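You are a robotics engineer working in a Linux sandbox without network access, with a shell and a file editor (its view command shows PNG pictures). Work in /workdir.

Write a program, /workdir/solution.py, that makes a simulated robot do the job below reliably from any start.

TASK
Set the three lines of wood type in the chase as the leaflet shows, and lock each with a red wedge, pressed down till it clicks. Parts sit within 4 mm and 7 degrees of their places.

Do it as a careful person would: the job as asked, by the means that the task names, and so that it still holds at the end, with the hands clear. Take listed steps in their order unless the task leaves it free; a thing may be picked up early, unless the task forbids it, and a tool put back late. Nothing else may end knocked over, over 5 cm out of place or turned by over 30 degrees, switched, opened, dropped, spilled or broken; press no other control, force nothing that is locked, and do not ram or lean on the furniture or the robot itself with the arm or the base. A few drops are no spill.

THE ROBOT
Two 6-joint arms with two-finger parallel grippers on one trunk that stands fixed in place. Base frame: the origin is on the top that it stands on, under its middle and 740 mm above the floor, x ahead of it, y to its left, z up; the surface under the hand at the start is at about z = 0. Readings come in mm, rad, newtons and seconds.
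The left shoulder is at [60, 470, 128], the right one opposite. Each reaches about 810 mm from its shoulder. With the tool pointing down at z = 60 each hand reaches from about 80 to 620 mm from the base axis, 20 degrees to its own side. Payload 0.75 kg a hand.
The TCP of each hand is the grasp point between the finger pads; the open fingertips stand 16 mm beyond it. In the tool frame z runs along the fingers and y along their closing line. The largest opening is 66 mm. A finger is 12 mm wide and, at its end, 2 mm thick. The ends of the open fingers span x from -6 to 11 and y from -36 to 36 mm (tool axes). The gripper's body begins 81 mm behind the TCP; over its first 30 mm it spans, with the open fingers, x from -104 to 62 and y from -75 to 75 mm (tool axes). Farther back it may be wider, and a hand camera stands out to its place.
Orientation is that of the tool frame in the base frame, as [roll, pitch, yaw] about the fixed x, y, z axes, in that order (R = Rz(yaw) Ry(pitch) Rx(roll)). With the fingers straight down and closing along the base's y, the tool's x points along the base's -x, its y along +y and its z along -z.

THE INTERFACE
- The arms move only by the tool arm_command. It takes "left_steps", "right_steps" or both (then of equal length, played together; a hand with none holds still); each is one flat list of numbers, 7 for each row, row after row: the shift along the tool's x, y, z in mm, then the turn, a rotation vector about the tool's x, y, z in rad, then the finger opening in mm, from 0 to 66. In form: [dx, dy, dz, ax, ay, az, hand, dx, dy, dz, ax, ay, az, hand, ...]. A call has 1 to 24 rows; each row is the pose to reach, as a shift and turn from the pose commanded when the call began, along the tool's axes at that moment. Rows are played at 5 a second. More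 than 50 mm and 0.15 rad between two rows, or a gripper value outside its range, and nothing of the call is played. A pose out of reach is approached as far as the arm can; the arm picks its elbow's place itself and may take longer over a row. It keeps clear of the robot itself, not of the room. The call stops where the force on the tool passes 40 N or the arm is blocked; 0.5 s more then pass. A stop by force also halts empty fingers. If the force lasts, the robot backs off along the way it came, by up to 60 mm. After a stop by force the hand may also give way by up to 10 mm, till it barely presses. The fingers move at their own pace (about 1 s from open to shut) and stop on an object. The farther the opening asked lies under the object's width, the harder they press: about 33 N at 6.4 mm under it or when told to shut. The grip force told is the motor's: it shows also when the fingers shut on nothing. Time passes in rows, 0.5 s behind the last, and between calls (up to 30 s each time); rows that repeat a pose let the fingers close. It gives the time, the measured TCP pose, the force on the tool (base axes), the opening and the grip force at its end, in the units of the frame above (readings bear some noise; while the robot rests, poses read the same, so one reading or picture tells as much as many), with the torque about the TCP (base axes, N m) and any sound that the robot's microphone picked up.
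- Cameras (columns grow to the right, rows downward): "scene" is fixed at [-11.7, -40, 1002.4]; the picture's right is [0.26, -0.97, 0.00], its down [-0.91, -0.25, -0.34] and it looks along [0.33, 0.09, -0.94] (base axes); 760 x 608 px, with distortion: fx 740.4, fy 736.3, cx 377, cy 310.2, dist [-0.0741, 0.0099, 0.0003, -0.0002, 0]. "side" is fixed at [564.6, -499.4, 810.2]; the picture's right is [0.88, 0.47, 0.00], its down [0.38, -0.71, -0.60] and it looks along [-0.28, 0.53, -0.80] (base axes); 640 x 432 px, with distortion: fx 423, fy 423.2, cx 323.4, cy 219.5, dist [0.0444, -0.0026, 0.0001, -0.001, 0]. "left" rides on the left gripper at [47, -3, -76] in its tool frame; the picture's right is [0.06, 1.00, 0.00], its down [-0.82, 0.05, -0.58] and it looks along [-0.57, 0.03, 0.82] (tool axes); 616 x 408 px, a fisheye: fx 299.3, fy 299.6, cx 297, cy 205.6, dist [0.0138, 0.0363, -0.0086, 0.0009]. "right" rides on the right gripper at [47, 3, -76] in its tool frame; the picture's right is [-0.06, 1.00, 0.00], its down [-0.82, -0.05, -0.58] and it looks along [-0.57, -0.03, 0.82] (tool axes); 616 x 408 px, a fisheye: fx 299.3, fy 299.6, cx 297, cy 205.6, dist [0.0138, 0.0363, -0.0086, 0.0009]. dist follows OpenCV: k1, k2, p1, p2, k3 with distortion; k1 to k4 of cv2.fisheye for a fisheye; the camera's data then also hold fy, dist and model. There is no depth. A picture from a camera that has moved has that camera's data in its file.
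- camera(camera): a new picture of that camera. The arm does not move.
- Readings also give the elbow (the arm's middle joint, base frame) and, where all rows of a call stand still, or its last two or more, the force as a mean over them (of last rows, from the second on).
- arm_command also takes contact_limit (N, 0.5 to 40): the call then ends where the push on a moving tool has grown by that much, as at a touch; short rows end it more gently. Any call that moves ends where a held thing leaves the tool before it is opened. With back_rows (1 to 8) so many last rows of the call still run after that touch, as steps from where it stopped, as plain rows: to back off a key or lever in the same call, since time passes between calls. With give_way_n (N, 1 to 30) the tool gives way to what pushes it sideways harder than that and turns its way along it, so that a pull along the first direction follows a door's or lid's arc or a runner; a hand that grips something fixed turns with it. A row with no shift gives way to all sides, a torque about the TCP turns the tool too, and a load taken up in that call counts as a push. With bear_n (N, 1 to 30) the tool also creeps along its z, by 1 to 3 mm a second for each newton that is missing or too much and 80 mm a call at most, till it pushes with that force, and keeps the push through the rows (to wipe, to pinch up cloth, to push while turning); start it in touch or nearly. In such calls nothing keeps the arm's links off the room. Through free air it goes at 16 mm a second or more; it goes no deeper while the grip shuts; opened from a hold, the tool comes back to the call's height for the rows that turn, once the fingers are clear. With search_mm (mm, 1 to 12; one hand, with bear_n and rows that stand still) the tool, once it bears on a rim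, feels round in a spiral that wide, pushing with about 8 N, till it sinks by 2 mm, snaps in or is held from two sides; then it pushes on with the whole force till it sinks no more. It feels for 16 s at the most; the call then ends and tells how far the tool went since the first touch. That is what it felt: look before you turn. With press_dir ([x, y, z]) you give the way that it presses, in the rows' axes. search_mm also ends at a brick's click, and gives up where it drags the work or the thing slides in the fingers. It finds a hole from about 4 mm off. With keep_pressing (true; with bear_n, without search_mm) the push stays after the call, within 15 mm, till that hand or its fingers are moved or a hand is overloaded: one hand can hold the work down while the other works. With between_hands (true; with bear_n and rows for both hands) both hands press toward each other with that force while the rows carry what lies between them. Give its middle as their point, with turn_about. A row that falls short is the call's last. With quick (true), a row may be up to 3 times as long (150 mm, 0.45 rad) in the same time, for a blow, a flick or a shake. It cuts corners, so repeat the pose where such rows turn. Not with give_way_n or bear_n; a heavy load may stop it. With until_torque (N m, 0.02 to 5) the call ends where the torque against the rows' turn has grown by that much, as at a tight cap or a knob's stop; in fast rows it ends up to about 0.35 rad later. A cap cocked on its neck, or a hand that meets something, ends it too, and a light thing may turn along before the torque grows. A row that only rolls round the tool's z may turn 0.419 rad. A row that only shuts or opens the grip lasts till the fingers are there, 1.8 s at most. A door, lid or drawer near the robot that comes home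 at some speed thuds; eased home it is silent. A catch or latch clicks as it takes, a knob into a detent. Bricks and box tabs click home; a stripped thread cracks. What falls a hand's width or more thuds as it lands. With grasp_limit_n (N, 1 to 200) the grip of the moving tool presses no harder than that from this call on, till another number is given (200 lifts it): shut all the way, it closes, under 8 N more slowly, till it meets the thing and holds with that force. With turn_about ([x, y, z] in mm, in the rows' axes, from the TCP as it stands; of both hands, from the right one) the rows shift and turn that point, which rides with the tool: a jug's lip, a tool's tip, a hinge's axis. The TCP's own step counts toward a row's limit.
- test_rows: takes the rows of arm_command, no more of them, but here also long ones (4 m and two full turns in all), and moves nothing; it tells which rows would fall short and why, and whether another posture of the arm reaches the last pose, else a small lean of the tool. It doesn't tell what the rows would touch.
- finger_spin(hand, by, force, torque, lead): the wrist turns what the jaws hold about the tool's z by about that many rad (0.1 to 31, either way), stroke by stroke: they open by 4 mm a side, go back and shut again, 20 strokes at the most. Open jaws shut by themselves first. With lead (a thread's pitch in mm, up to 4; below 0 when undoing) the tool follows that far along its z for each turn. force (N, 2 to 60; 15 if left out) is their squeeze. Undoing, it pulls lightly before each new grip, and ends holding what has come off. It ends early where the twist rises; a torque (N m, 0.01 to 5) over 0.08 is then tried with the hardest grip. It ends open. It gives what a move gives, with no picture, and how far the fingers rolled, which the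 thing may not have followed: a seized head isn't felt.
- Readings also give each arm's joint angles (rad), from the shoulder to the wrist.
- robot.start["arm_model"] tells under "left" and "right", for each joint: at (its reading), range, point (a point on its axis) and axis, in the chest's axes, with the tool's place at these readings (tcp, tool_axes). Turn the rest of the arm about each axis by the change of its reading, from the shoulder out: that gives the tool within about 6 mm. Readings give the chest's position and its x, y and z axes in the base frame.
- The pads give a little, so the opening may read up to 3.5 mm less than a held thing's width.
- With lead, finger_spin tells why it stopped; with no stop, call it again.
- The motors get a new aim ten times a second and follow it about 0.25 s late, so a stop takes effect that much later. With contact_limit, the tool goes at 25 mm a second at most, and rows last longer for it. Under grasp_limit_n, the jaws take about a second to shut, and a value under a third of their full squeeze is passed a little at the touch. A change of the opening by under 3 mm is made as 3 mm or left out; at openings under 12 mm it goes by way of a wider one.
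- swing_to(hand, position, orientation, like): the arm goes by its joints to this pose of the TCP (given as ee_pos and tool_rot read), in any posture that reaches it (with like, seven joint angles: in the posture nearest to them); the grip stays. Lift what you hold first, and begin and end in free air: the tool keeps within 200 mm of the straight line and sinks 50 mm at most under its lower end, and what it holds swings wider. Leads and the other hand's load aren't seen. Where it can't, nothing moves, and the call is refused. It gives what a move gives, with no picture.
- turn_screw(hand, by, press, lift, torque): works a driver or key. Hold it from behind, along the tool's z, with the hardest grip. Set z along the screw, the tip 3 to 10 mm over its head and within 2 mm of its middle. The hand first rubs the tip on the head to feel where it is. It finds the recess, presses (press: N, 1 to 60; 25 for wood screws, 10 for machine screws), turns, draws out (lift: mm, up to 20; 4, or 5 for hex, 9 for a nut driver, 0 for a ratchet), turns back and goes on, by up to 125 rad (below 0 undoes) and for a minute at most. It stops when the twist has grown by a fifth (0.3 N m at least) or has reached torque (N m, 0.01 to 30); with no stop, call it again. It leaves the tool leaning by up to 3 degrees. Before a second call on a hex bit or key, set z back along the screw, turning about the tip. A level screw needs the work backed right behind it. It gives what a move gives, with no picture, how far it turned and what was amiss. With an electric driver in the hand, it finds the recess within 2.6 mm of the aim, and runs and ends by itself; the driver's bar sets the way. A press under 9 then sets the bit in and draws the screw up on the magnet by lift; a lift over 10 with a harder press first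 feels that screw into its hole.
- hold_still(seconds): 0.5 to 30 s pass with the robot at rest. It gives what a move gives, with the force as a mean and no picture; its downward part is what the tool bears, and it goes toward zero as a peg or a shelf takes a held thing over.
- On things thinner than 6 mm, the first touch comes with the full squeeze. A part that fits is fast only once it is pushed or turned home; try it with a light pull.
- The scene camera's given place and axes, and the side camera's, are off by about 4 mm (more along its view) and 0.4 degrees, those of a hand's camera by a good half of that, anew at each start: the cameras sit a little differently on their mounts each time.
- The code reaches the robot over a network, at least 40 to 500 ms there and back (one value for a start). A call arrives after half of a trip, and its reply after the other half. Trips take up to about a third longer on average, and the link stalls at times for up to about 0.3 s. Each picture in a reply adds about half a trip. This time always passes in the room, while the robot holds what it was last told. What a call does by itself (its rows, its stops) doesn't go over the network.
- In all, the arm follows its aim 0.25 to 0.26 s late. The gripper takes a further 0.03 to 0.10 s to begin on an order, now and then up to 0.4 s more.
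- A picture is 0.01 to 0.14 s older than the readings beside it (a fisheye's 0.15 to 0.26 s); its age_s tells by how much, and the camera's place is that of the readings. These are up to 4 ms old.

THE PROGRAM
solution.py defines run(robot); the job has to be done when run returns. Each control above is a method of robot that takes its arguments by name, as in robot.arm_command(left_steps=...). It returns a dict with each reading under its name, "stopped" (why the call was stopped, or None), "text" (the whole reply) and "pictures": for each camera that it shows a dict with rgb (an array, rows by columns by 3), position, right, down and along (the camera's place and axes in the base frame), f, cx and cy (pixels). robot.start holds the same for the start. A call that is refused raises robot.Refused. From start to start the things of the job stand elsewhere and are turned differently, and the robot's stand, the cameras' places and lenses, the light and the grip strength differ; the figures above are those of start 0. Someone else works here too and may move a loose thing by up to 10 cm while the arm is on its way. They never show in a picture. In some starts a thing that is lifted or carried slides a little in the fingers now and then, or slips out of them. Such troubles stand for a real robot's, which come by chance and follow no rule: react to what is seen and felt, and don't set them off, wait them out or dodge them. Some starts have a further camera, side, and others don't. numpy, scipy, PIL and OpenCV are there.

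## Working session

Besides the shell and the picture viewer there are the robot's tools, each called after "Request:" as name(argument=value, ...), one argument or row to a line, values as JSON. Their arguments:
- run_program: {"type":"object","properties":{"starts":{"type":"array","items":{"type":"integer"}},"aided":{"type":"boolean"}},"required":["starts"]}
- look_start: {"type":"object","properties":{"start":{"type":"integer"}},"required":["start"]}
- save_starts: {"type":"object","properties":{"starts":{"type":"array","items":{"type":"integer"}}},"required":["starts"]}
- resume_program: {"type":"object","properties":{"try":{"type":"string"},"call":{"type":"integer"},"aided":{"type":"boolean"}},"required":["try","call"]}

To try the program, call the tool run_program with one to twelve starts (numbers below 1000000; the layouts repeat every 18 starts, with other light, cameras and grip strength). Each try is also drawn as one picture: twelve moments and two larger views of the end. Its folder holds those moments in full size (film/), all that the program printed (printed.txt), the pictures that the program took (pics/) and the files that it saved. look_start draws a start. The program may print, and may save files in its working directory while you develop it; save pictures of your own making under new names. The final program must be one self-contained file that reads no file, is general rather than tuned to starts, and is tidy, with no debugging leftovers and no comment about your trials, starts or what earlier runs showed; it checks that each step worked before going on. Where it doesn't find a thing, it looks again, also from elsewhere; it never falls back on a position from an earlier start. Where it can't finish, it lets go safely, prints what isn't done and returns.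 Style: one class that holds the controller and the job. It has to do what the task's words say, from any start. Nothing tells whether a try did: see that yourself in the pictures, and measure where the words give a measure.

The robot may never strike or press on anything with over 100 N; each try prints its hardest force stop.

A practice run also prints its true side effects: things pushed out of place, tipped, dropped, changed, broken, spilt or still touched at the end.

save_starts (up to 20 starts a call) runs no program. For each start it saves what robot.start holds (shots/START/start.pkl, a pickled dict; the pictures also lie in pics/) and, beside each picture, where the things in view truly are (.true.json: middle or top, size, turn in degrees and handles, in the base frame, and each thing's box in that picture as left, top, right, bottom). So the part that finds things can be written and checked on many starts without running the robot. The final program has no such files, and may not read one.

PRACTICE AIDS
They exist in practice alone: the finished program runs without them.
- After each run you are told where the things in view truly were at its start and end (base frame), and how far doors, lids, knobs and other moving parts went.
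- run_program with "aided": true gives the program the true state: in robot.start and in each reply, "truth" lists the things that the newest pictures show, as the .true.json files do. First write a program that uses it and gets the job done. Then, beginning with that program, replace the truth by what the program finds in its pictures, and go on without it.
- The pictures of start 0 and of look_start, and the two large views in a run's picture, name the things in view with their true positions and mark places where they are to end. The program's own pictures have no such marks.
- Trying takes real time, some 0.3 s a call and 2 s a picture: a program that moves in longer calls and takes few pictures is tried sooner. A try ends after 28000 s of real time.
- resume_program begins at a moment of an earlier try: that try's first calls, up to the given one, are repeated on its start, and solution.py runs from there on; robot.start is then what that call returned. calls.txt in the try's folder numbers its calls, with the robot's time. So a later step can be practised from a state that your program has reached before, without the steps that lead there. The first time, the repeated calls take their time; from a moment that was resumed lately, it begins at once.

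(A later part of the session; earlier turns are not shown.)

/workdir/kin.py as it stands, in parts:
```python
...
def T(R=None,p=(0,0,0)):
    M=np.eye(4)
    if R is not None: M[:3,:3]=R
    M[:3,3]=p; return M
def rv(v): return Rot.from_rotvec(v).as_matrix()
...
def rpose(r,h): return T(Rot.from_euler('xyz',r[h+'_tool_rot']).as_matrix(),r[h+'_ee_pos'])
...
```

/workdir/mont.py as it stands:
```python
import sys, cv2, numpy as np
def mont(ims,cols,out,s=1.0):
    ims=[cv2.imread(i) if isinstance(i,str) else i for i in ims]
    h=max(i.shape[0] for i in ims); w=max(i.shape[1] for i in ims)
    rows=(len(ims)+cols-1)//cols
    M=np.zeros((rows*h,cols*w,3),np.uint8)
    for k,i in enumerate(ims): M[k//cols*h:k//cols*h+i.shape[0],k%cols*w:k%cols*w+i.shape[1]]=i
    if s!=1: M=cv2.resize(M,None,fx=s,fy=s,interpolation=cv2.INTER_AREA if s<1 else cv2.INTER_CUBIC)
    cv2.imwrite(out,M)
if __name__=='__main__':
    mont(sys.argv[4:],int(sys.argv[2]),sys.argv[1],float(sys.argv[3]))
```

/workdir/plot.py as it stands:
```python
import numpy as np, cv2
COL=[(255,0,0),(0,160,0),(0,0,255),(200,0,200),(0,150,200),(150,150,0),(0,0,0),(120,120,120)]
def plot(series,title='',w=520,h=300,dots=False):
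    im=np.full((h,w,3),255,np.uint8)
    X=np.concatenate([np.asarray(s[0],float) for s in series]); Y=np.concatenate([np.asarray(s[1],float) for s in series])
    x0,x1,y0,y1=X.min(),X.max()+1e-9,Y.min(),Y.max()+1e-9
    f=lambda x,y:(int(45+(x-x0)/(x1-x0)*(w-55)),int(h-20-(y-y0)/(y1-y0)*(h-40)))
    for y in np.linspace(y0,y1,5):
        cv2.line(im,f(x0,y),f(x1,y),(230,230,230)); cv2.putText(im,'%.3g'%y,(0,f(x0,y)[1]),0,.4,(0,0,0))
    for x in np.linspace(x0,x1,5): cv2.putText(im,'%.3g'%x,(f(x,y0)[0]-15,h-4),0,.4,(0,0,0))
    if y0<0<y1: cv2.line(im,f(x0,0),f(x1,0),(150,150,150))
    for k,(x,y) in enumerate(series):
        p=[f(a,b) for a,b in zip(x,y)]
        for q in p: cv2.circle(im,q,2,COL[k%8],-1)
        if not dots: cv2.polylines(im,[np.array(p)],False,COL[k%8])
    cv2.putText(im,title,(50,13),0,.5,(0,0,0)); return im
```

View /workdir/tmp/a.png

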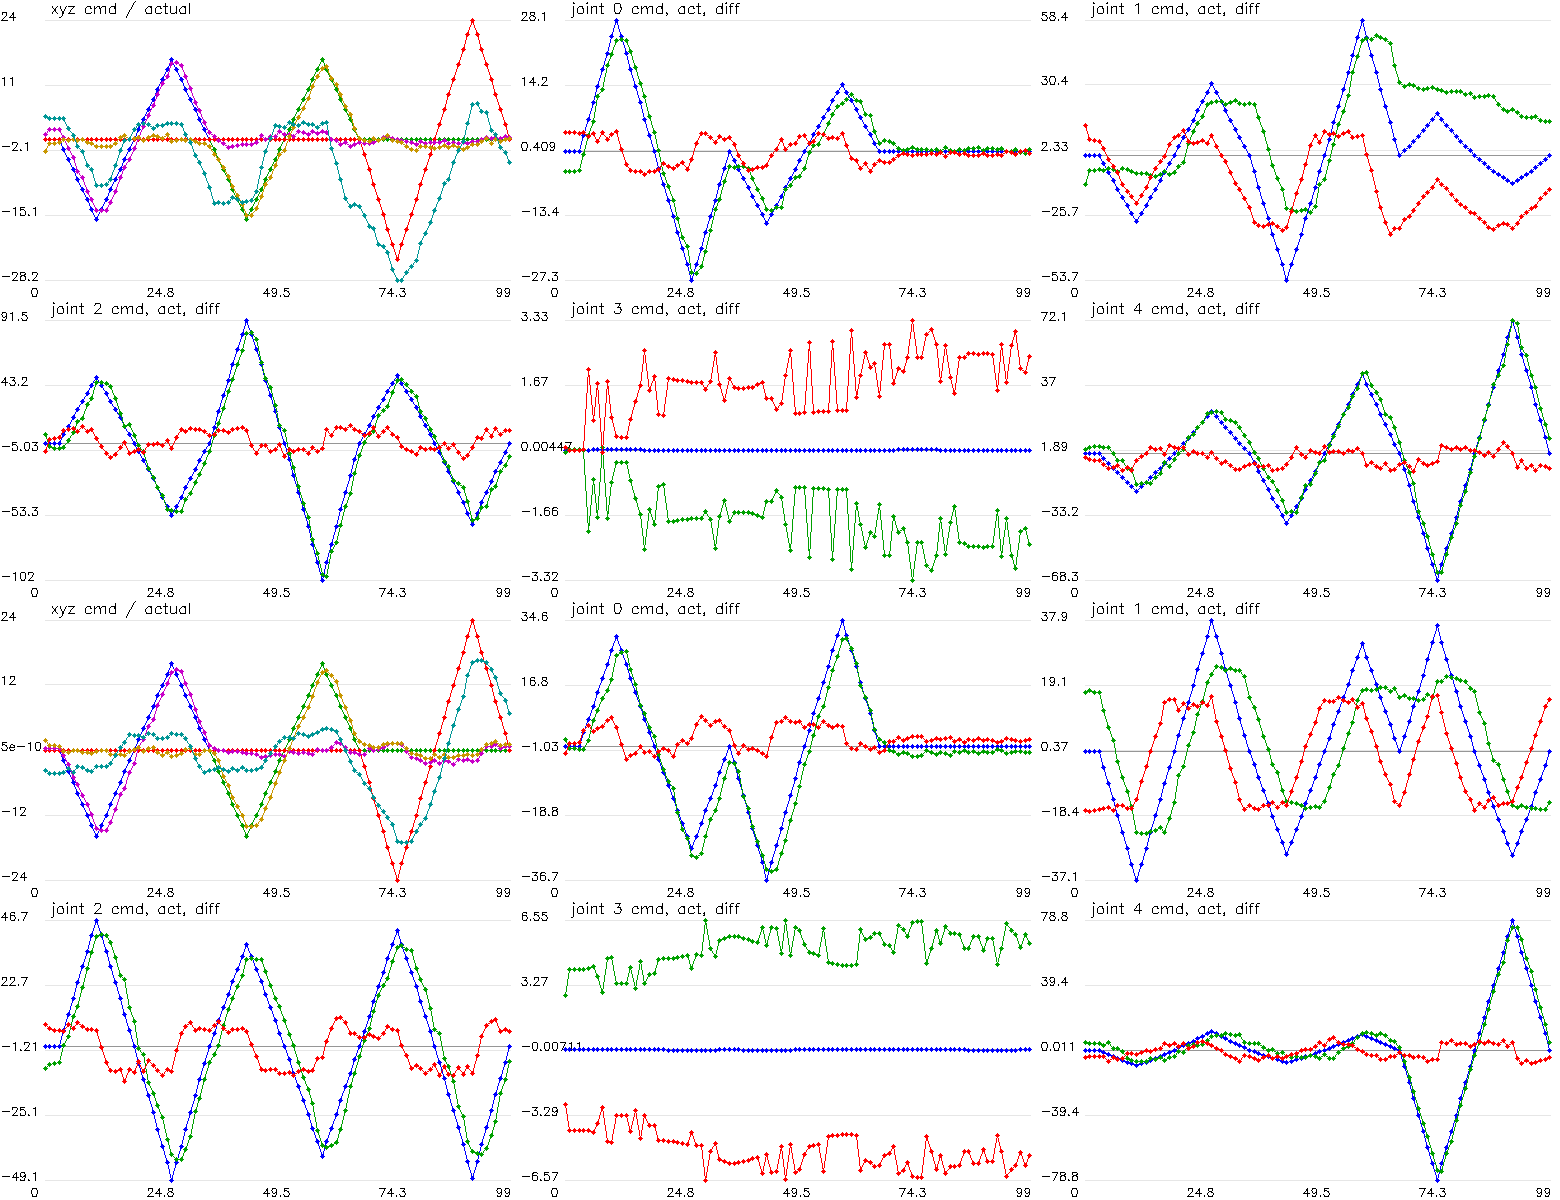

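```bash
cd /workdir; cat > vis.py <<'EOF'
import numpy as np, cv2, pickle
from kin import *
class View:
    def __init__(s,p):
        s.rgb=p['rgb']; s.img=s.rgb.astype(np.float32); s.h,s.w=s.rgb.shape[:2]
        s.f=np.array([p['f'],p.get('fy',p['f'])]); s.c=np.array([p['cx'],p['cy']]); s.k=np.array(p['dist'],float); s.fish=p['model']=='fisheye'
        s.T0=T(Rot.from_matrix(np.array([p['right'],p['down'],p['along']]).T).as_matrix(),p['position']); s.T=s.T0.copy()
    def proj(s,P,Tc=None):
        Tc=s.T if Tc is None else Tc
        X=(np.asarray(P,float)-Tc[:3,3])@Tc[:3,:3]; k=s.k
        if s.fish:
            r=np.hypot(X[...,0],X[...,1])+1e-9; t=np.minimum(np.arctan2(r,X[...,2]),1.5); t2=t*t
            u=X[...,:2]*(t*(1+t2*(k[0]+t2*(k[1]+t2*(k[2]+t2*k[3]))))/r)[...,None]
        else:
            x=X[...,0]/X[...,2]; y=X[...,1]/X[...,2]; r2=x*x+y*y; g=1+r2*(k[0]+r2*(k[1]+r2*k[4]))
            u=np.stack([x*g+2*k[2]*x*y+k[3]*(r2+2*x*x),y*g+k[2]*(r2+2*y*y)+2*k[3]*x*y],-1)
        return u*s.f+s.c
    def ray(s,uv,Tc=None):
        Tc=s.T if Tc is None else Tc
        uv=np.asarray(uv,float); Km=np.array([[s.f[0],0,s.c[0]],[0,s.f[1],s.c[1]],[0,0,1]])
        u=(cv2.fisheye.undistortPoints if s.fish else cv2.undistortPoints)(uv.reshape(-1,1,2),Km,s.k).reshape(uv.shape)
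        d=np.concatenate([u,np.ones(u.shape[:-1]+(1,))],-1)@Tc[:3,:3].T
        return d/np.linalg.norm(d,axis=-1,keepdims=True)
    def hit(s,uv,z,Tc=None):
        Tc=s.T if Tc is None else Tc
        d=s.ray(uv,Tc); return Tc[:3,3]+d*((z-Tc[2,3])/d[...,2])[...,None]
    def rect(s,F,w,h,res,img=None):
        gx,gy=np.meshgrid((np.arange(int(w*res))+.5)/res-w/2,h/2-(np.arange(int(h*res))+.5)/res)
        P=F[:3,3]+gx[...,None]*F[:3,0]+gy[...,None]*F[:3,1]
        uv=s.proj(P).astype(np.float32)
        return cv2.remap(s.img if img is None else img,uv,None,cv2.INTER_LINEAR)
def flat(x,y,z,yaw): return T(rv([0,0,yaw]),[x,y,z])
def hand_pics(run):
    L=pickle.load(open(f'runs/{run}/log.pkl','rb')); out=[]
    for n,k,r,c in L:
        if n=='camera' and k['camera'] in('left','right'): out.append((k['camera'],View(r['pictures'][k['camera']]),c,r.get('truth')))
    return L,out
EOF
python3 -c "
from vis import *
from mont import mont
ims=[]
for run in ['004_start1','004_start2']:
    L,P=hand_pics(run)
    for h,v,r,tr in P:
        p=np.array(r[h+'_ee_pos'])
        t=min(tr,key=lambda t:np.hypot(*(t['centre'][:2]-p[:2])))
        if 'chase' in t['name'] or p[2]>120: continue
        im=v.rect(flat(*t['centre'][:2],t['foot_top_z'][1],np.radians(t['yaw'])),70,70,3.5)[...,::-1].astype(np.uint8).copy()
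        cv2.drawMarker(im,(122,122),(0,255,0),0,10); ims.append(im)
mont(ims,6,'tmp/a.png')
"
```

```text
(no output)
```

View /workdir/tmp/a.png

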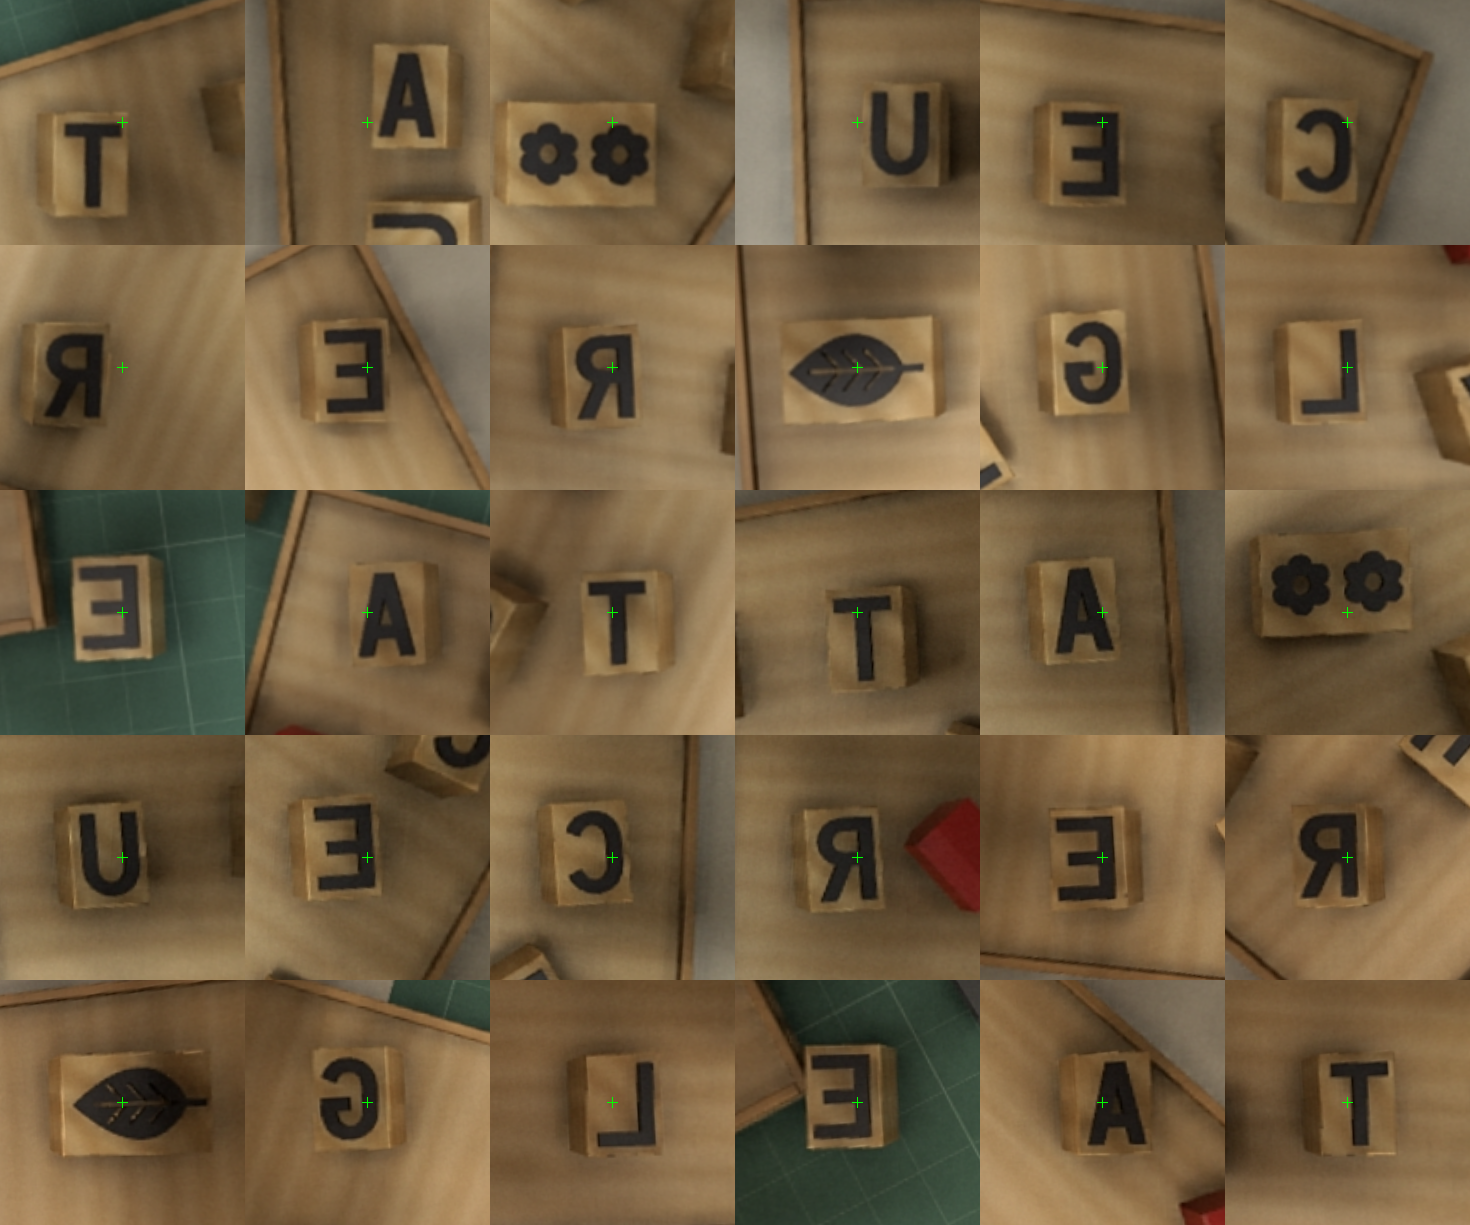

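```bash
cd /workdir; cat > glyph.py <<'EOF'
import numpy as np, cv2
from vis import *
def arc(cx,cy,rx,ry,a0,a1,n=24):
    a=np.radians(np.linspace(a0,a1,n)); return list(zip(cx+rx*np.cos(a),cy+ry*np.sin(a)))
def stroke(im,pts,w,res,val=1):
    h,wd=im.shape; f=lambda p:np.round((np.array(p)*[1,-1]*res+[wd/2-.5,h/2-.5])*16).astype(np.int32)
    p=np.array(pts,float); t=np.gradient(p,axis=0); t/=np.linalg.norm(t,axis=1)[:,None]; n=t[:,::-1]*[1,-1]*w/2
    for i in range(len(p)-1): cv2.fillConvexPoly(im,f([p[i]+n[i],p[i+1]+n[i+1],p[i+1]-n[i+1],p[i]-n[i]]),val,8,4)
W=4.2
stem=[(6,-12),(6,12)]; top=[(-8,10),(8,10)]; bot=[(-8,-10),(8,-10)]; mid=[(-5.5,0),(8,0)]
bowl=[(8,10)]+arc(-.5,4.5,5.5,5.5,90,270)+[(8,-1)]
G={'T':[top,[(0,-12),(0,12)]],'E':[stem,top,bot,mid],'F':[stem,top,mid],'L':[stem,bot],
 'A':[[(-6,-12),(-.5,12)],[(6,-12),(.5,12)],[(-4,-4.5),(4,-4.5)]],'U':[[(-6,12)]+arc(0,-4,6,6,180,360)+[(6,12)]],
 'C':[arc(0,0,6,10,145,-145)],'G':[arc(0,0,6,10,145,-175),[(-8,-1.5),(0,-1.5)]],'P':[stem,bowl],'R':[stem,bowl,[(-.5,-1),(-6,-12)]]}
def draw(k,res=8):
    w=44 if len(k)>1 else 22
    im=np.zeros((30*res,w*res),np.uint8)
    P=lambda p:np.round((np.array(p)*[1,-1]*res+[w*res/2-.5,15*res-.5])*16).astype(np.int32)
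    if k in G:
        for s in G[k]: stroke(im,s,W,res)
    elif k=='leaf':
        x=np.linspace(-19,14,30); y=10*np.sin(np.pi*(x+19)/33)**.8
        cv2.fillPoly(im,[P(np.r_[np.c_[x,np.nan_to_num(y)],np.c_[x,-np.nan_to_num(y)][::-1]])],1,8,4); stroke(im,[(13,0),(19,0)],2,res)
    else:
        for cx in(-10,10):
            for a in range(6): cv2.fillPoly(im,[P(arc(cx+5.6*np.sin(a*np.pi/3),5.6*np.cos(a*np.pi/3),3.3,3.3,0,360))],1,8,4)
            cv2.fillPoly(im,[P(arc(cx,0,5,5,0,360))],1,8,4); cv2.fillPoly(im,[P(arc(cx,0,2.4,2.4,0,360))],0,8,4)
    return im.astype(np.float32)
KINDS=list(G)+['leaf','flower']
def kind(t): return t['name'].split()[1].upper() if 'letter' in t['name'] else t['name'].split()[0]
def width(k): return 44 if len(k)>1 else 22
HI={k:draw(k) for k in KINDS}
def templ(k,res,blur):
    return cv2.resize(cv2.GaussianBlur(HI[k],(0,0),blur*8),(int(width(k)*res),int(30*res)),interpolation=cv2.INTER_AREA)
def feat(v):
    if not hasattr(v,'g'): v.g=np.log(v.img@np.float32([.7,.3,0])+8)
    return v.g
def ppm(v,F):
    u=v.proj([F[:3,3],F[:3,3]+F[:3,0],F[:3,3]+F[:3,1]]); return np.sqrt(abs(np.linalg.det(u[1:]-u[0])))
def search(v,F,k,reach,angs=(-6,0,6)):
    best=(-1,None)
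    for a in angs:
        Fa=F@flat(0,0,0,np.radians(a)); im=v.rect(Fa,width(k)+2*reach,30+2*reach,1,feat(v))
        m=cv2.matchTemplate(im,-templ(k,1,.7)[1:-1,1:-1],cv2.TM_CCOEFF_NORMED); _,s,_,(i,j)=cv2.minMaxLoc(m)
        if s>best[0]: best=(s,Fa@flat(i-reach-1,reach+1-j,0,0))
    return best
def align(v,F,k,nit=6):
    res=2; sc=ppm(v,F); t=templ(k,res,np.hypot(1.0/sc,.3)); w=width(k)
    gx,gy=np.meshgrid((np.arange(w*res)+.5)/res-w/2,15-(np.arange(30*res)+.5)/res)
    m=(abs(gx)<w/2-1.2)&(abs(gy)<13.8); tx=np.gradient(t,axis=1)[m]*res; ty=-np.gradient(t,axis=0)[m]*res; x=gx[m]; y=gy[m]; t=t[m]
    A=np.c_[t,t*0+1,x,y,tx,ty,ty*x-tx*y,tx*x+ty*y]; Ai=np.linalg.pinv(A); F=F.copy()
    for i in range(nit):
        g=v.rect(F,w,30,res,v.img@np.float32([.7,.3,0]))[m]; c=Ai@g; d=-c[4:]/c[0]
        d=np.clip(d,[-1.5,-1.5,-.1,-.05],[1.5,1.5,.1,.05])
        F=F@flat(d[0],d[1],0,d[2])@np.diag([1+d[3],1+d[3],1,1])
    return -np.corrcoef(g,t)[0,1],F
VP=np.array([[8,0,0,1],[-8,0,0,1],[0,8,0,1],[0,-8,0,1.]])
def pts(F,Q=VP): return (Q@F.T)[:,:3]
def perturb(Tc,d): return T(rv(d[3:])@Tc[:3,:3],Tc[:3,3]+d[:3])
EOF
cat > pnp.py <<'EOF'
from glyph import *
from scipy.optimize import least_squares
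def finger_mask(v):
    g=cv2.GaussianBlur(v.img.max(2),(0,0),1.5); m=(g<45).astype(np.uint8)
    m=cv2.morphologyEx(m,cv2.MORPH_OPEN,np.ones((13,13),np.uint8))
    return cv2.dilate(m,np.ones((7,7),np.uint8))>0
def visible(v,F,k,m):
    w=width(k)/2; Q=np.array([[x,y,0,1] for x in(-w,0,w) for y in(-15,0,15)]); P=pts(F,Q); u=v.proj(P)
    if (u<1).any() or (u[:,0]>v.w-2).any() or (u[:,1]>v.h-2).any(): return False
    d=v.T[:3,3]-F[:3,3]
    return not m[u[:,1].astype(int),u[:,0].astype(int)].any() and d[2]/np.linalg.norm(d)>.5
def solve(v,tr,dz=-.75):
    m=finger_mask(v); bl=[(kind(t),flat(*t['centre'][:2],t['foot_top_z'][1]+dz,np.radians(t['yaw']))) for t in tr if 'chase' not in t['name']]
    v.T=v.T0.copy(); d=np.zeros(6)
    for reach in(24,6,3):
        obs=[]
        for k,F in bl:
            if not visible(v,F,k,m): continue
            s,F1=search(v,F,k,reach)
            if s<.6: continue
            s,F1=align(v,F1,k)
            if s>.8: obs.append((k,F,v.proj(pts(F1)),s,F1))
        if not obs: return None,[]
        P=np.vstack([pts(o[1]) for o in obs]); U=np.vstack([o[2] for o in obs])
        f=lambda d:np.r_[(v.proj(P,perturb(v.T0,d))-U).ravel(),d[:3]/30,d[3:]/.2]
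        r=least_squares(f,d,loss='soft_l1',x_scale=[1,1,1,.01,.01,.01]); d=r.x; v.T=perturb(v.T0,d)
    v.rms=np.sqrt(np.mean(r.fun[:-6]**2))
    return d,obs
if __name__=='__main__':
    np.set_printoptions(precision=1,suppress=True,linewidth=200)
    acc={k:[] for k in KINDS}
    for run in ['004_start1','004_start2']:
        L,P=hand_pics(run)
        for h,v,r,tr in P:
            d,obs=solve(v,tr)
            if d is None or len(obs)<3: continue
            E=rpose(r,h); Et=v.T@np.linalg.inv(v.T0)@E
            print(h[0],len(obs),'%.2f %.2f'%(v.rms,np.mean([o[3] for o in obs])),E[:3,3].round(),'yaw %4.0f'%np.degrees(np.arctan2(-E[1,0],-E[0,0])),'dp',Et[:3,3]-E[:3,3],'dr',np.degrees(d[3:]))
            for k,F,u,s,F1 in obs:
                if ppm(v,F)>1.5: acc[k].append(v.rect(F1,width(k)+8,38,8)[...,0])
    from mont import mont
    ims=[]
    for k in KINDS:
        if not acc[k]: continue
        a=np.mean([(x-x.mean())/x.std() for x in acc[k]],0); a=cv2.cvtColor(np.clip(150+55*a,0,255).astype(np.uint8),cv2.COLOR_GRAY2BGR)
        cs,_=cv2.findContours(np.pad(HI[k],32).astype(np.uint8),cv2.RETR_LIST,cv2.CHAIN_APPROX_NONE); cv2.drawContours(a,cs,-1,(0,0,255))
        cv2.rectangle(a,(32,32),(32+width(k)*8,32+240),(0,255,0)); cv2.putText(a,str(len(acc[k])),(0,20),0,.6,(255,0,0)); ims.append(a)
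    cv2.imwrite('tmp/a.png',np.vstack([np.hstack(ims[:6]),np.pad(np.hstack(ims[6:]),((0,0),(0,6*240-sum(i.shape[1] for i in ims[6:])),(0,0)))]))
EOF
python3 pnp.py
```

```text
r 3 0.24 0.92 [ 297. -134.   92.] yaw  -19 dp [ 6.8  9.  -3.3] dr [-0.4 -5.7  1.3]
r 4 0.32 0.94 [ 432. -179.   93.] yaw   -5 dp [7.1 9.1 0.3] dr [-1.9 -4.3  0.6]
r 3 0.33 0.92 [ 380. -289.   91.] yaw  -55 dp [7.4 1.4 1. ] dr [-2.  -4.   1.2]
r 5 0.48 0.91 [ 286. -304.   90.] yaw   19 dp [7.8 8.5 0.9] dr [-1.6 -3.9  1.4]
r 4 0.21 0.95 [ 372. -274.  156.] yaw  -57 dp [ 8.4 -0.3  1. ] dr [-1.9 -4.   0.3]
r 3 0.21 0.95 [ 372. -276.  156.] yaw    2 dp [ 6.   4.7 -1.9] dr [-1.6 -5.6  0.3]
r 5 0.29 0.96 [ 372. -277.  156.] yaw   62 dp [4.4 9.7 0.1] dr [-2.1 -3.5  0.5]
l 3 0.57 0.93 [361. 386.  91.] yaw  -81 dp [ 1.8 -0.1  0.1] dr [-1.5 -0.9 -2. ]
l 5 0.70 0.92 [279. 270.  91.] yaw  -89 dp [-0.5 -3.3  0.2] dr [-1.8 -1.5 -2. ]
l 3 0.42 0.92 [238. 150.  91.] yaw   84 dp [-1.6 -1.8  5.8] dr [-2.9  0.3 -1.8]
l 3 0.64 0.92 [267. 218.  91.] yaw  -72 dp [-0.3 -2.4  0.8] dr [-2.3 -0.9 -2.4]
l 3 0.79 0.94 [390. 253.  92.] yaw   25 dp [ 1.6 -4.2 -4.5] dr [ 2.7 -2.1 -1.4]
l 3 0.20 0.95 [313. 264. 158.] yaw  -62 dp [-0.7 -6.4 -1.3] dr [-0.7 -1.5 -1.8]
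l 5 0.35 0.96 [312. 266. 159.] yaw   -3 dp [ 2.7 -0.4  3.3] dr [-1.9  0.1 -2.3]
l 3 0.11 0.96 [312. 267. 159.] yaw   57 dp [-1.5 -3.7 -1.4] dr [-0.  -1.1 -2.4]
r 4 0.75 0.92 [ 368. -221.   94.] yaw   66 dp [ 7.2 -0.7  1.7] dr [-0.8 -1.3 -3. ]
r 7 0.52 0.91 [ 418. -129.   95.] yaw  -90 dp [-3.3 -1.1  1.1] dr [-1.5 -2.2 -3.5]
r 3 0.40 0.93 [ 378. -287.   94.] yaw  -53 dp [-0.1 -6.1  0.9] dr [-0.8 -1.  -3.1]
r 3 0.45 0.93 [ 428. -296.   92.] yaw  -81 dp [-2.1 -2.8  0.1] dr [-2.2 -1.2 -3.1]
r 4 0.41 0.91 [ 273. -137.   93.] yaw  -83 dp [-1.9 -1.5  0.6] dr [-1.2 -2.1 -3.3]
r 3 0.14 0.95 [ 344. -276.  184.] yaw  -59 dp [ 2.4 -6.5  1.4] dr [-1.5 -1.  -3.8]
r 4 0.24 0.95 [ 344. -277.  184.] yaw    1 dp [ 5.9 -4.6  1. ] dr [-2.1 -1.5 -3.6]
r 6 0.29 0.96 [ 344. -278.  184.] yaw   60 dp [ 7.2 -2.4  0.2] dr [-1.4 -1.8 -3.7]
l 3 0.23 0.92 [371. 369.  92.] yaw   42 dp [-3.2 -3.9  5.2] dr [-0.5  2.4 -1.7]
l 3 0.26 0.90 [289. 378.  88.] yaw   -5 dp [-5.9  0.8  3.4] dr [-0.2  0.6 -1.9]
l 4 0.47 0.91 [283. 263.  90.] yaw  -90 dp [1.4 3.9 2.6] dr [ 0.4  0.8 -1.8]
l 3 0.33 0.94 [228. 157.  92.] yaw   64 dp [-4.5 -3.3  2.1] dr [-0.7 -0.4 -1.9]
l 3 0.42 0.93 [370. 270.  92.] yaw  -88 dp [2.3 4.7 0.9] dr [-0.6  1.5 -2. ]
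l 5 0.15 0.96 [361. 248. 184.] yaw  -60 dp [-0.9  1.9  2.7] dr [ 0.5  0.7 -2. ]
l 4 0.20 0.96 [360. 249. 185.] yaw   -0 dp [-5.9 -0.7  1.4] dr [ 0.3  0.1 -1.9]
l 5 0.26 0.96 [360. 249. 185.] yaw   60 dp [-3.3 -5.5  1.6] dr [ 0.1  0.7 -1.9]
```

View /workdir/tmp/a.png

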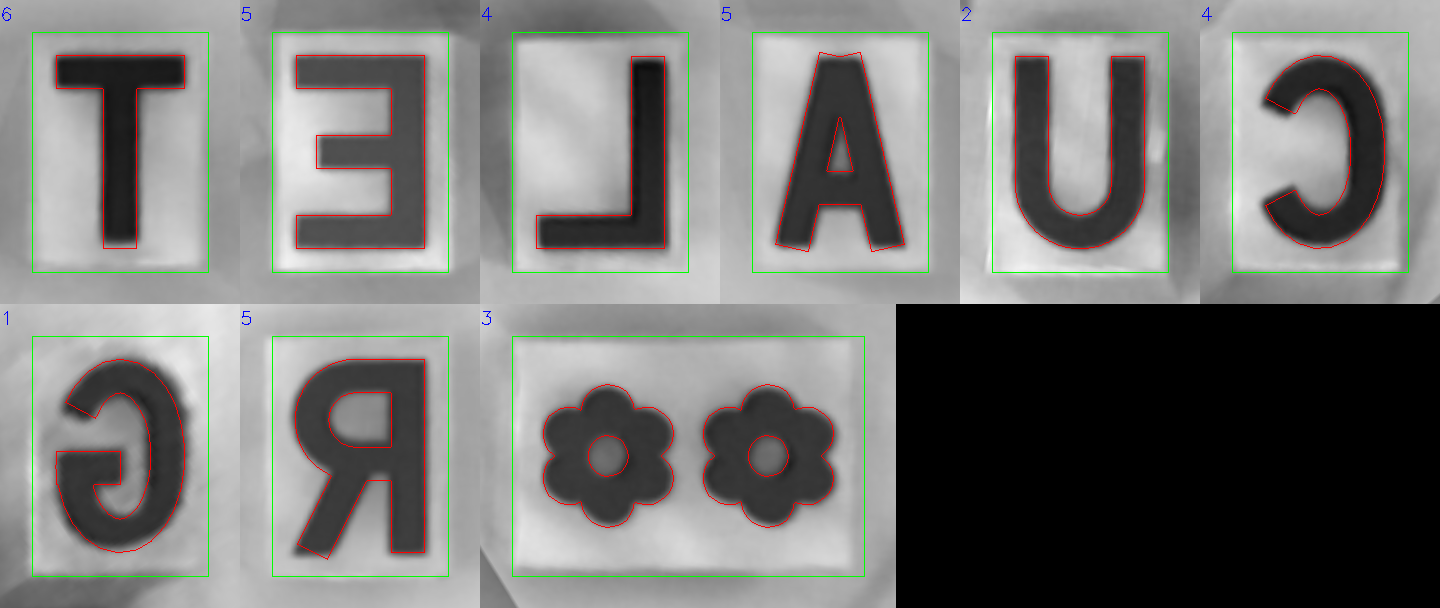

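```bash
cd /workdir; cat > chase0.py <<'EOF'
from pnp import *
from mont import mont
ims=[]
for run,E in [('004_start1',{'right':[7,7,0,-1.8,-4.2,1],'left':[0,-3,0,-1.5,-1,-2]}),('004_start2',{'right':[2,-3,1,-1.4,-1.5,-3.3],'left':[-3,0,2,0,.6,-1.9]})]:
    L,P=hand_pics(run); n=0
    for h,v,r,tr in P:
        p=np.array(r[h+'_ee_pos']); c=[t for t in tr if 'chase' in t['name']][0]
        if np.abs(p[:2]-c['centre'][:2]).max()>60: continue
        n+=1
        if n%5!=1: continue
        e=np.array(E[h],float); R=rpose(r,h); v.T=perturb(R,np.r_[e[:3],np.radians(e[3:])])@np.linalg.inv(R)@v.T0
        im=v.rect(flat(*c['centre'][:2],14,np.radians(c['yaw'])),200,180,2.5)[...,::-1]
        im=(255*(im/255)**.7).astype(np.uint8).copy(); cv2.rectangle(im,(32,32),(467,417),(0,255,255)); ims.append(im)
mont(ims,4,'tmp/a.png',.9)
EOF
python3 chase0.py
```

```text
(no output)
```

View /workdir/tmp/a.png

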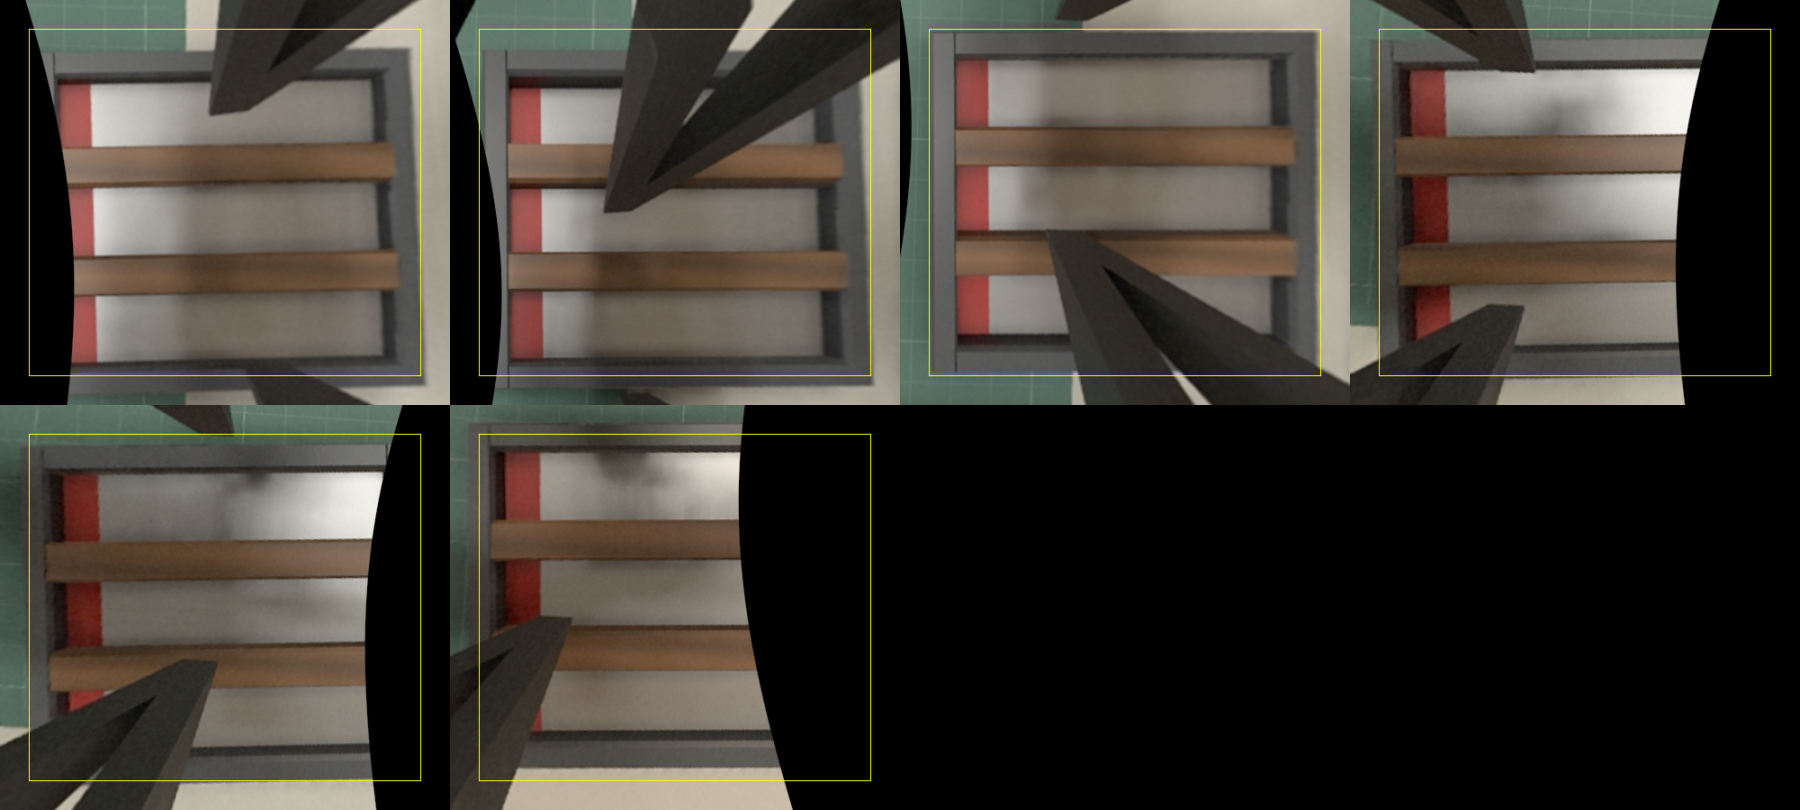

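```bash
cd /workdir; cat > chase1.py <<'EOF'
from pnp import *
from mont import mont
from scipy.ndimage import map_coordinates, gaussian_filter1d
# geometry: pitch, halfwidth, half length, floor z, chamfer w, chamfer h, red x, strip top z
G0=np.array([48.7,16.2,75,3,2,3,-58.,14,77,87,14,16.2])
def edges(g,cam):
    pitch,hw,hl,zf,cw,ch,xr,zs,oy,ox,zt,hw2=g; out=[]
    def wall(c,z,w,sg,zt):
        prof=[(w,zf),(w,zt-ch),(w+sg*cw,zt)]
        return min(prof,key=lambda p:sg*(c+(p[0]-c)*(z-zf)/(z-p[1])))
    for i in(-1,0,1):
        for sg in(-1,1):
            y,z=wall(cam[1],cam[2],i*pitch+sg*(hw2 if i==sg else hw),sg,zt if i==sg else zs)
            for x in np.arange(-52,66,6.): out.append((x,y,z,0,-sg,0))
        x,z=wall(cam[0],cam[2],hl,1,zt)
        for y in np.arange(-9,10,3.):
            out.append((x,i*pitch+y,z,-1,0,0)); out.append((xr,i*pitch+y,zf,1,0,0))
        x,z=wall(cam[0],cam[2],-hl,-1,zt)
        for y in np.arange(-9,10,3.): out.append((x,i*pitch+y,z,1,0,2))
    for sg in(-1,1):
        for x in np.arange(-80,81,8.): out.append((x,sg*oy,0 if sg*cam[1]>oy else zt,0,sg,1))
        for y in np.arange(-70,71,7.): out.append((sg*ox,y,0 if sg*cam[0]>ox else zt,sg,0,1))
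    return np.array(out)
MIX=np.float32([[0,.3,.7],[-.8,1.8,0],[1,-1,0]])
def match(v,F,g,reach,m):
    cam=(np.linalg.inv(F)@v.T)[:3,3]; E=edges(g,cam); P=E[:,:3]@F[:3,:3].T+F[:3,3]
    N=np.c_[E[:,3:5],0*E[:,0]]@F[:3,:3].T; Tn=np.cross(N,[0,0,1])
    u=v.proj(P); t=v.proj(P+Tn)-u; t/=np.linalg.norm(t,axis=1)[:,None]; n=t[:,::-1]*[1,-1]; n*=np.sign(((v.proj(P+N)-u)*n).sum(1))[:,None]
    s=np.arange(-reach-2,reach+2.1,.5); uv=u[:,None,None]+s[None,None,:,None]*n[:,None,None]+np.arange(-3,4)[None,:,None,None]*t[:,None,None]
    im=cv2.remap(v.img,uv.reshape(len(u),-1,2).astype(np.float32),None,cv2.INTER_LINEAR).reshape(len(u),7,-1,3).mean(1)
    bad=cv2.remap(m.astype(np.uint8),uv[:,3].astype(np.float32),None,cv2.INTER_NEAREST,borderValue=1).any(1)
    pr=(im*MIX[E[:,5].astype(int)][:,None]).sum(2); gr=gaussian_filter1d(pr,1.5,axis=1,order=1)*2
    j=gr[:,4:-4].argmax(1)+4; i=np.arange(len(u)); a,b,c=gr[i,j-1],gr[i,j],gr[i,j+1]
    ok=~bad&(b>=a)&(b>=c)&(b>2.5); off=s[j]+.25*(a-c)/np.minimum(a-2*b+c,-1e-6)
    return np.where(ok)[0],(u+off[:,None]*n)[ok],n[ok]
def res(v,Tc,F,g,M):
    cam=(np.linalg.inv(F)@Tc)[:3,3]; E=edges(g,cam)[M[0]]
    return ((v.proj(E[:,:3]@F[:3,:3].T+F[:3,3],Tc)-M[1])*M[2]).sum(1)
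XS=[1,1,1,.01,.01,.01]
def fit(v,F,g,reaches=(16,10,6,4)):
    m=finger_mask(v)
    for reach in reaches:
        M=match(v,F,g,reach,m)
        r=least_squares(lambda d:np.r_[res(v,perturb(v.T,d),F,g,M),d[:3]/10,d[3:]/.05],np.zeros(6),loss='cauchy',f_scale=reach/6,x_scale=XS); v.T=perturb(v.T,r.x)
    return M,r.fun[:-6]
def load():
    D=[]
    for run,E in [('003_start0',{'right':[0,0,0,0,0,0],'left':[0]*6}),('004_start1',{'right':[7,11,0,-1.8,-4.2,1],'left':[0,-3,0,-1.5,-1,-2]}),('004_start2',{'right':[2,-3,1,-1.4,-1.5,-3.3],'left':[-3,0,2,0,.6,-1.9]})][1:]:
        L,P=hand_pics(run)
        for h,v,r,tr in P:
            p=np.array(r[h+'_ee_pos']); c=[t for t in tr if 'chase' in t['name']][0]
            if np.abs(p[:2]-c['centre'][:2]).max()>60: continue
            e=np.array(E[h],float); R=rpose(r,h); v.T=perturb(R,np.r_[e[:3],np.radians(e[3:])])@np.linalg.inv(R)@v.T0
            D.append((v,flat(*c['centre'][:2],0,np.radians(c['yaw'])),h,r,run))
    return D
if __name__=='__main__':
    np.set_printoptions(precision=2,suppress=True,linewidth=200)
    D=load(); g=G0.copy()
    for it in range(3):
        Ms=[]
        for v,F,*_ in D:
            M,r=fit(v,F,g,(22,16,10,6,4) if it==0 else (6,4)); Ms.append(M); v.q=(len(r),np.median(abs(r)))
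        print([('%d %.2f'%v.q) for v,*_ in D])
        use=[i for i,d in enumerate(D) if d[0].q[1]<.7 and d[0].q[0]>70]
        ng=len(g); sig=np.array([2,2,2,2,2,2,3,2,.2,.2,.2,2])
        f=lambda x:np.r_[np.concatenate([res(D[i][0],perturb(D[i][0].T,x[ng+6*k:ng+6*k+6]),D[i][1],x[:ng],Ms[i]) for k,i in enumerate(use)]),(x[:ng]-G0)/sig]
        sp=np.zeros((sum(len(Ms[i][0]) for i in use)+ng,ng+6*len(use))); sp[:,:ng]=1; o=0
        for k,i in enumerate(use): sp[o:o+len(Ms[i][0]),ng+6*k:ng+6*k+6]=1; o+=len(Ms[i][0])
        r=least_squares(f,np.r_[g,np.zeros(6*len(use))],loss='cauchy',f_scale=.5,jac_sparsity=sp,x_scale=np.r_[np.ones(ng),XS*len(use)],max_nfev=25); g=r.x[:ng]
        for k,i in enumerate(use): D[i][0].T=perturb(D[i][0].T,r.x[ng+6*k:ng+6*k+6])
        print(len(use),g)
    ims=[]
    for (v,F,*_),M in list(zip(D,Ms))[::6]:
        im=v.rgb[...,::-1].copy(); e=res(v,v.T,F,g,M)
        for u,x in zip(M[1],e): cv2.circle(im,tuple(np.round(u).astype(int)),1,(0,255,0) if abs(x)<1 else (255,0,255),-1)
        ims.append(im[:300])
    mont(ims,3,'tmp/a.png')
    pickle.dump([(d[0].T,d[0].T0,d[0].q,d[2],{k:x for k,x in d[3].items() if k!='pictures'},d[4]) for d in D],open('tmp/chaseposes.pkl','wb'))
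EOF
time python3 chase1.py
```

```text
['178 0.54', '229 0.73', '164 0.42', '125 0.75', '138 0.62', '151 0.50', '80 0.45', '212 0.62', '197 0.62', '147 0.87', '201 0.67', '133 0.89', '152 0.86', '122 0.64', '106 0.38', '108 0.43', '136 0.75', '172 0.62', '183 0.59', '161 0.44', '144 0.67', '122 0.66', '130 0.63', '171 0.93', '139 0.78']
17 [ 49.31  15.72  74.6    3.33   1.8    3.58 -58.51  13.66  76.21  86.58  12.85  15.73]
['180 0.23', '228 0.26', '173 0.19', '139 0.27', '156 0.37', '158 0.39', '95 0.14', '211 0.27', '195 0.26', '164 0.31', '202 0.29', '136 0.10', '154 0.15', '128 0.09', '107 0.16', '122 0.15', '143 0.14', '173 0.15', '191 0.11', '161 0.14', '141 0.12', '136 0.18', '144 0.16', '169 0.14', '141 0.14']
25 [ 49.28  15.65  74.42   3.94   1.88   3.33 -58.78  13.68  76.53  86.36  11.64  15.56]
['179 0.16', '228 0.15', '175 0.13', '137 0.11', '154 0.14', '159 0.16', '96 0.14', '211 0.15', '196 0.14', '166 0.19', '203 0.14', '134 0.13', '154 0.12', '129 0.16', '106 0.15', '122 0.06', '143 0.13', '173 0.11', '190 0.11', '162 0.15', '140 0.12', '137 0.14', '145 0.10', '170 0.12', '141 0.19']
25 [ 49.22  15.67  74.44   3.95   2.02   3.09 -58.83  13.8   76.56  86.42  11.51  15.6 ]
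real	0m12.015s
user	0m11.828s
sys	0m0.412s
```

View /workdir/tmp/a.png

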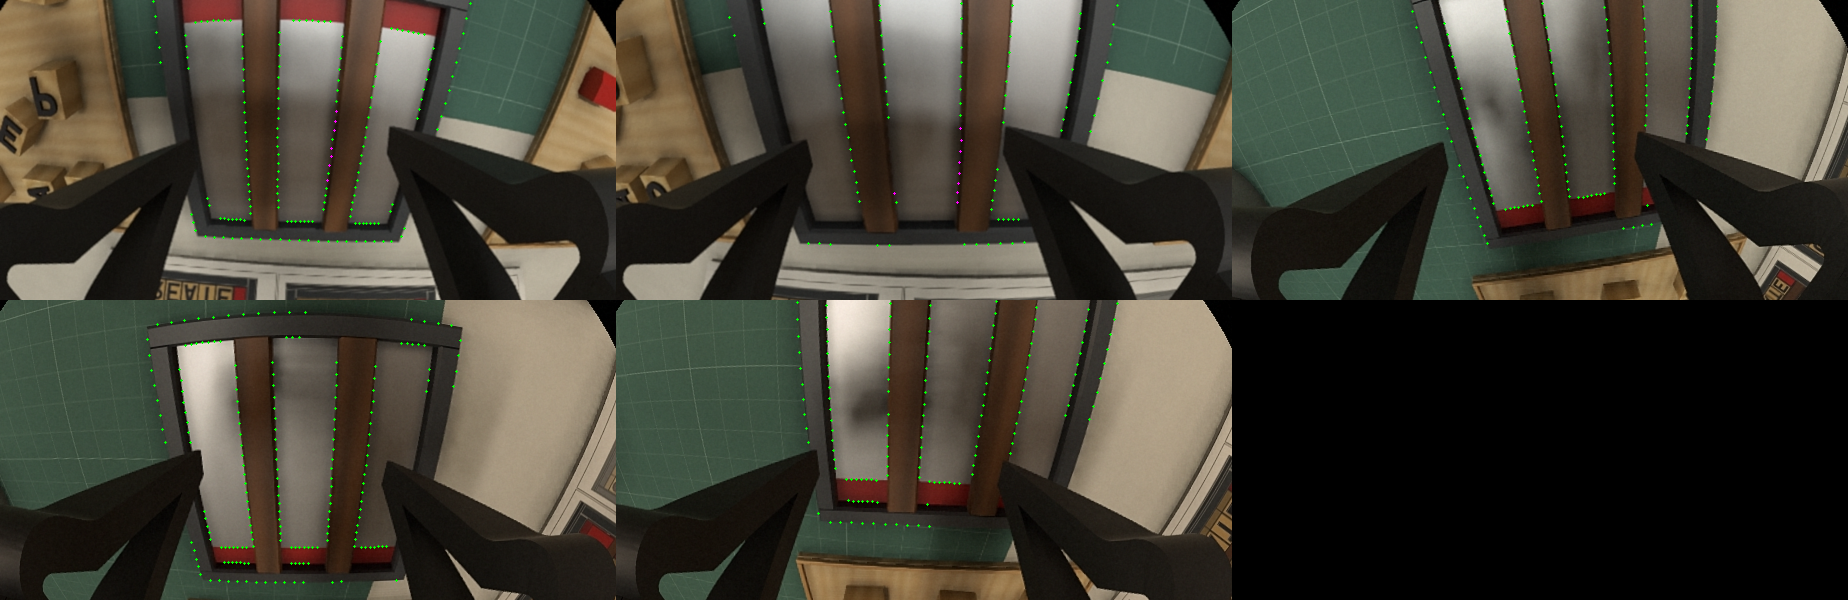

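```bash
cd /workdir
cat > t1.py <<'EOF'
from pnp import *
from mont import mont
ims=[]
for run in ['004_start1','004_start2']:
    L,P=hand_pics(run)
    for h,v,r,tr in P:
        p=np.array(r[h+'_ee_pos'])
        for t in tr:
            k=kind(t)
            if k not in('leaf','G') or np.hypot(*(t['centre'][:2]-p[:2]))>10: continue
            F=flat(*t['centre'][:2],28.2,np.radians(t['yaw'])); s,F=search(v,F,k,20); s2,F=align(v,F,k); print(k,s,s2,np.linalg.norm(F[:3,0]))
            a=v.rect(F,width(k)+8,38,8)[...,::-1].astype(np.uint8).copy()
            cs,_=cv2.findContours(np.pad(HI[k],32).astype(np.uint8),cv2.RETR_LIST,cv2.CHAIN_APPROX_NONE); cv2.drawContours(a,cs,-1,(0,0,255))
            cv2.rectangle(a,(32,32),(32+width(k)*8,32+240),(0,255,0)); ims.append(a)
cv2.imwrite('tmp/a.png',np.hstack(ims))
EOF
python3 t1.py
```

```text
leaf 0.915055513381958 0.92113843533718 1.0371372907432712
G 0.9176336526870728 0.9342614206637221 1.0225258877585996
leaf 0.8399919867515564 0.7635782671324746 1.0427551731322047
G 0.9092687964439392 0.9363679268197049 1.021175112695027
```

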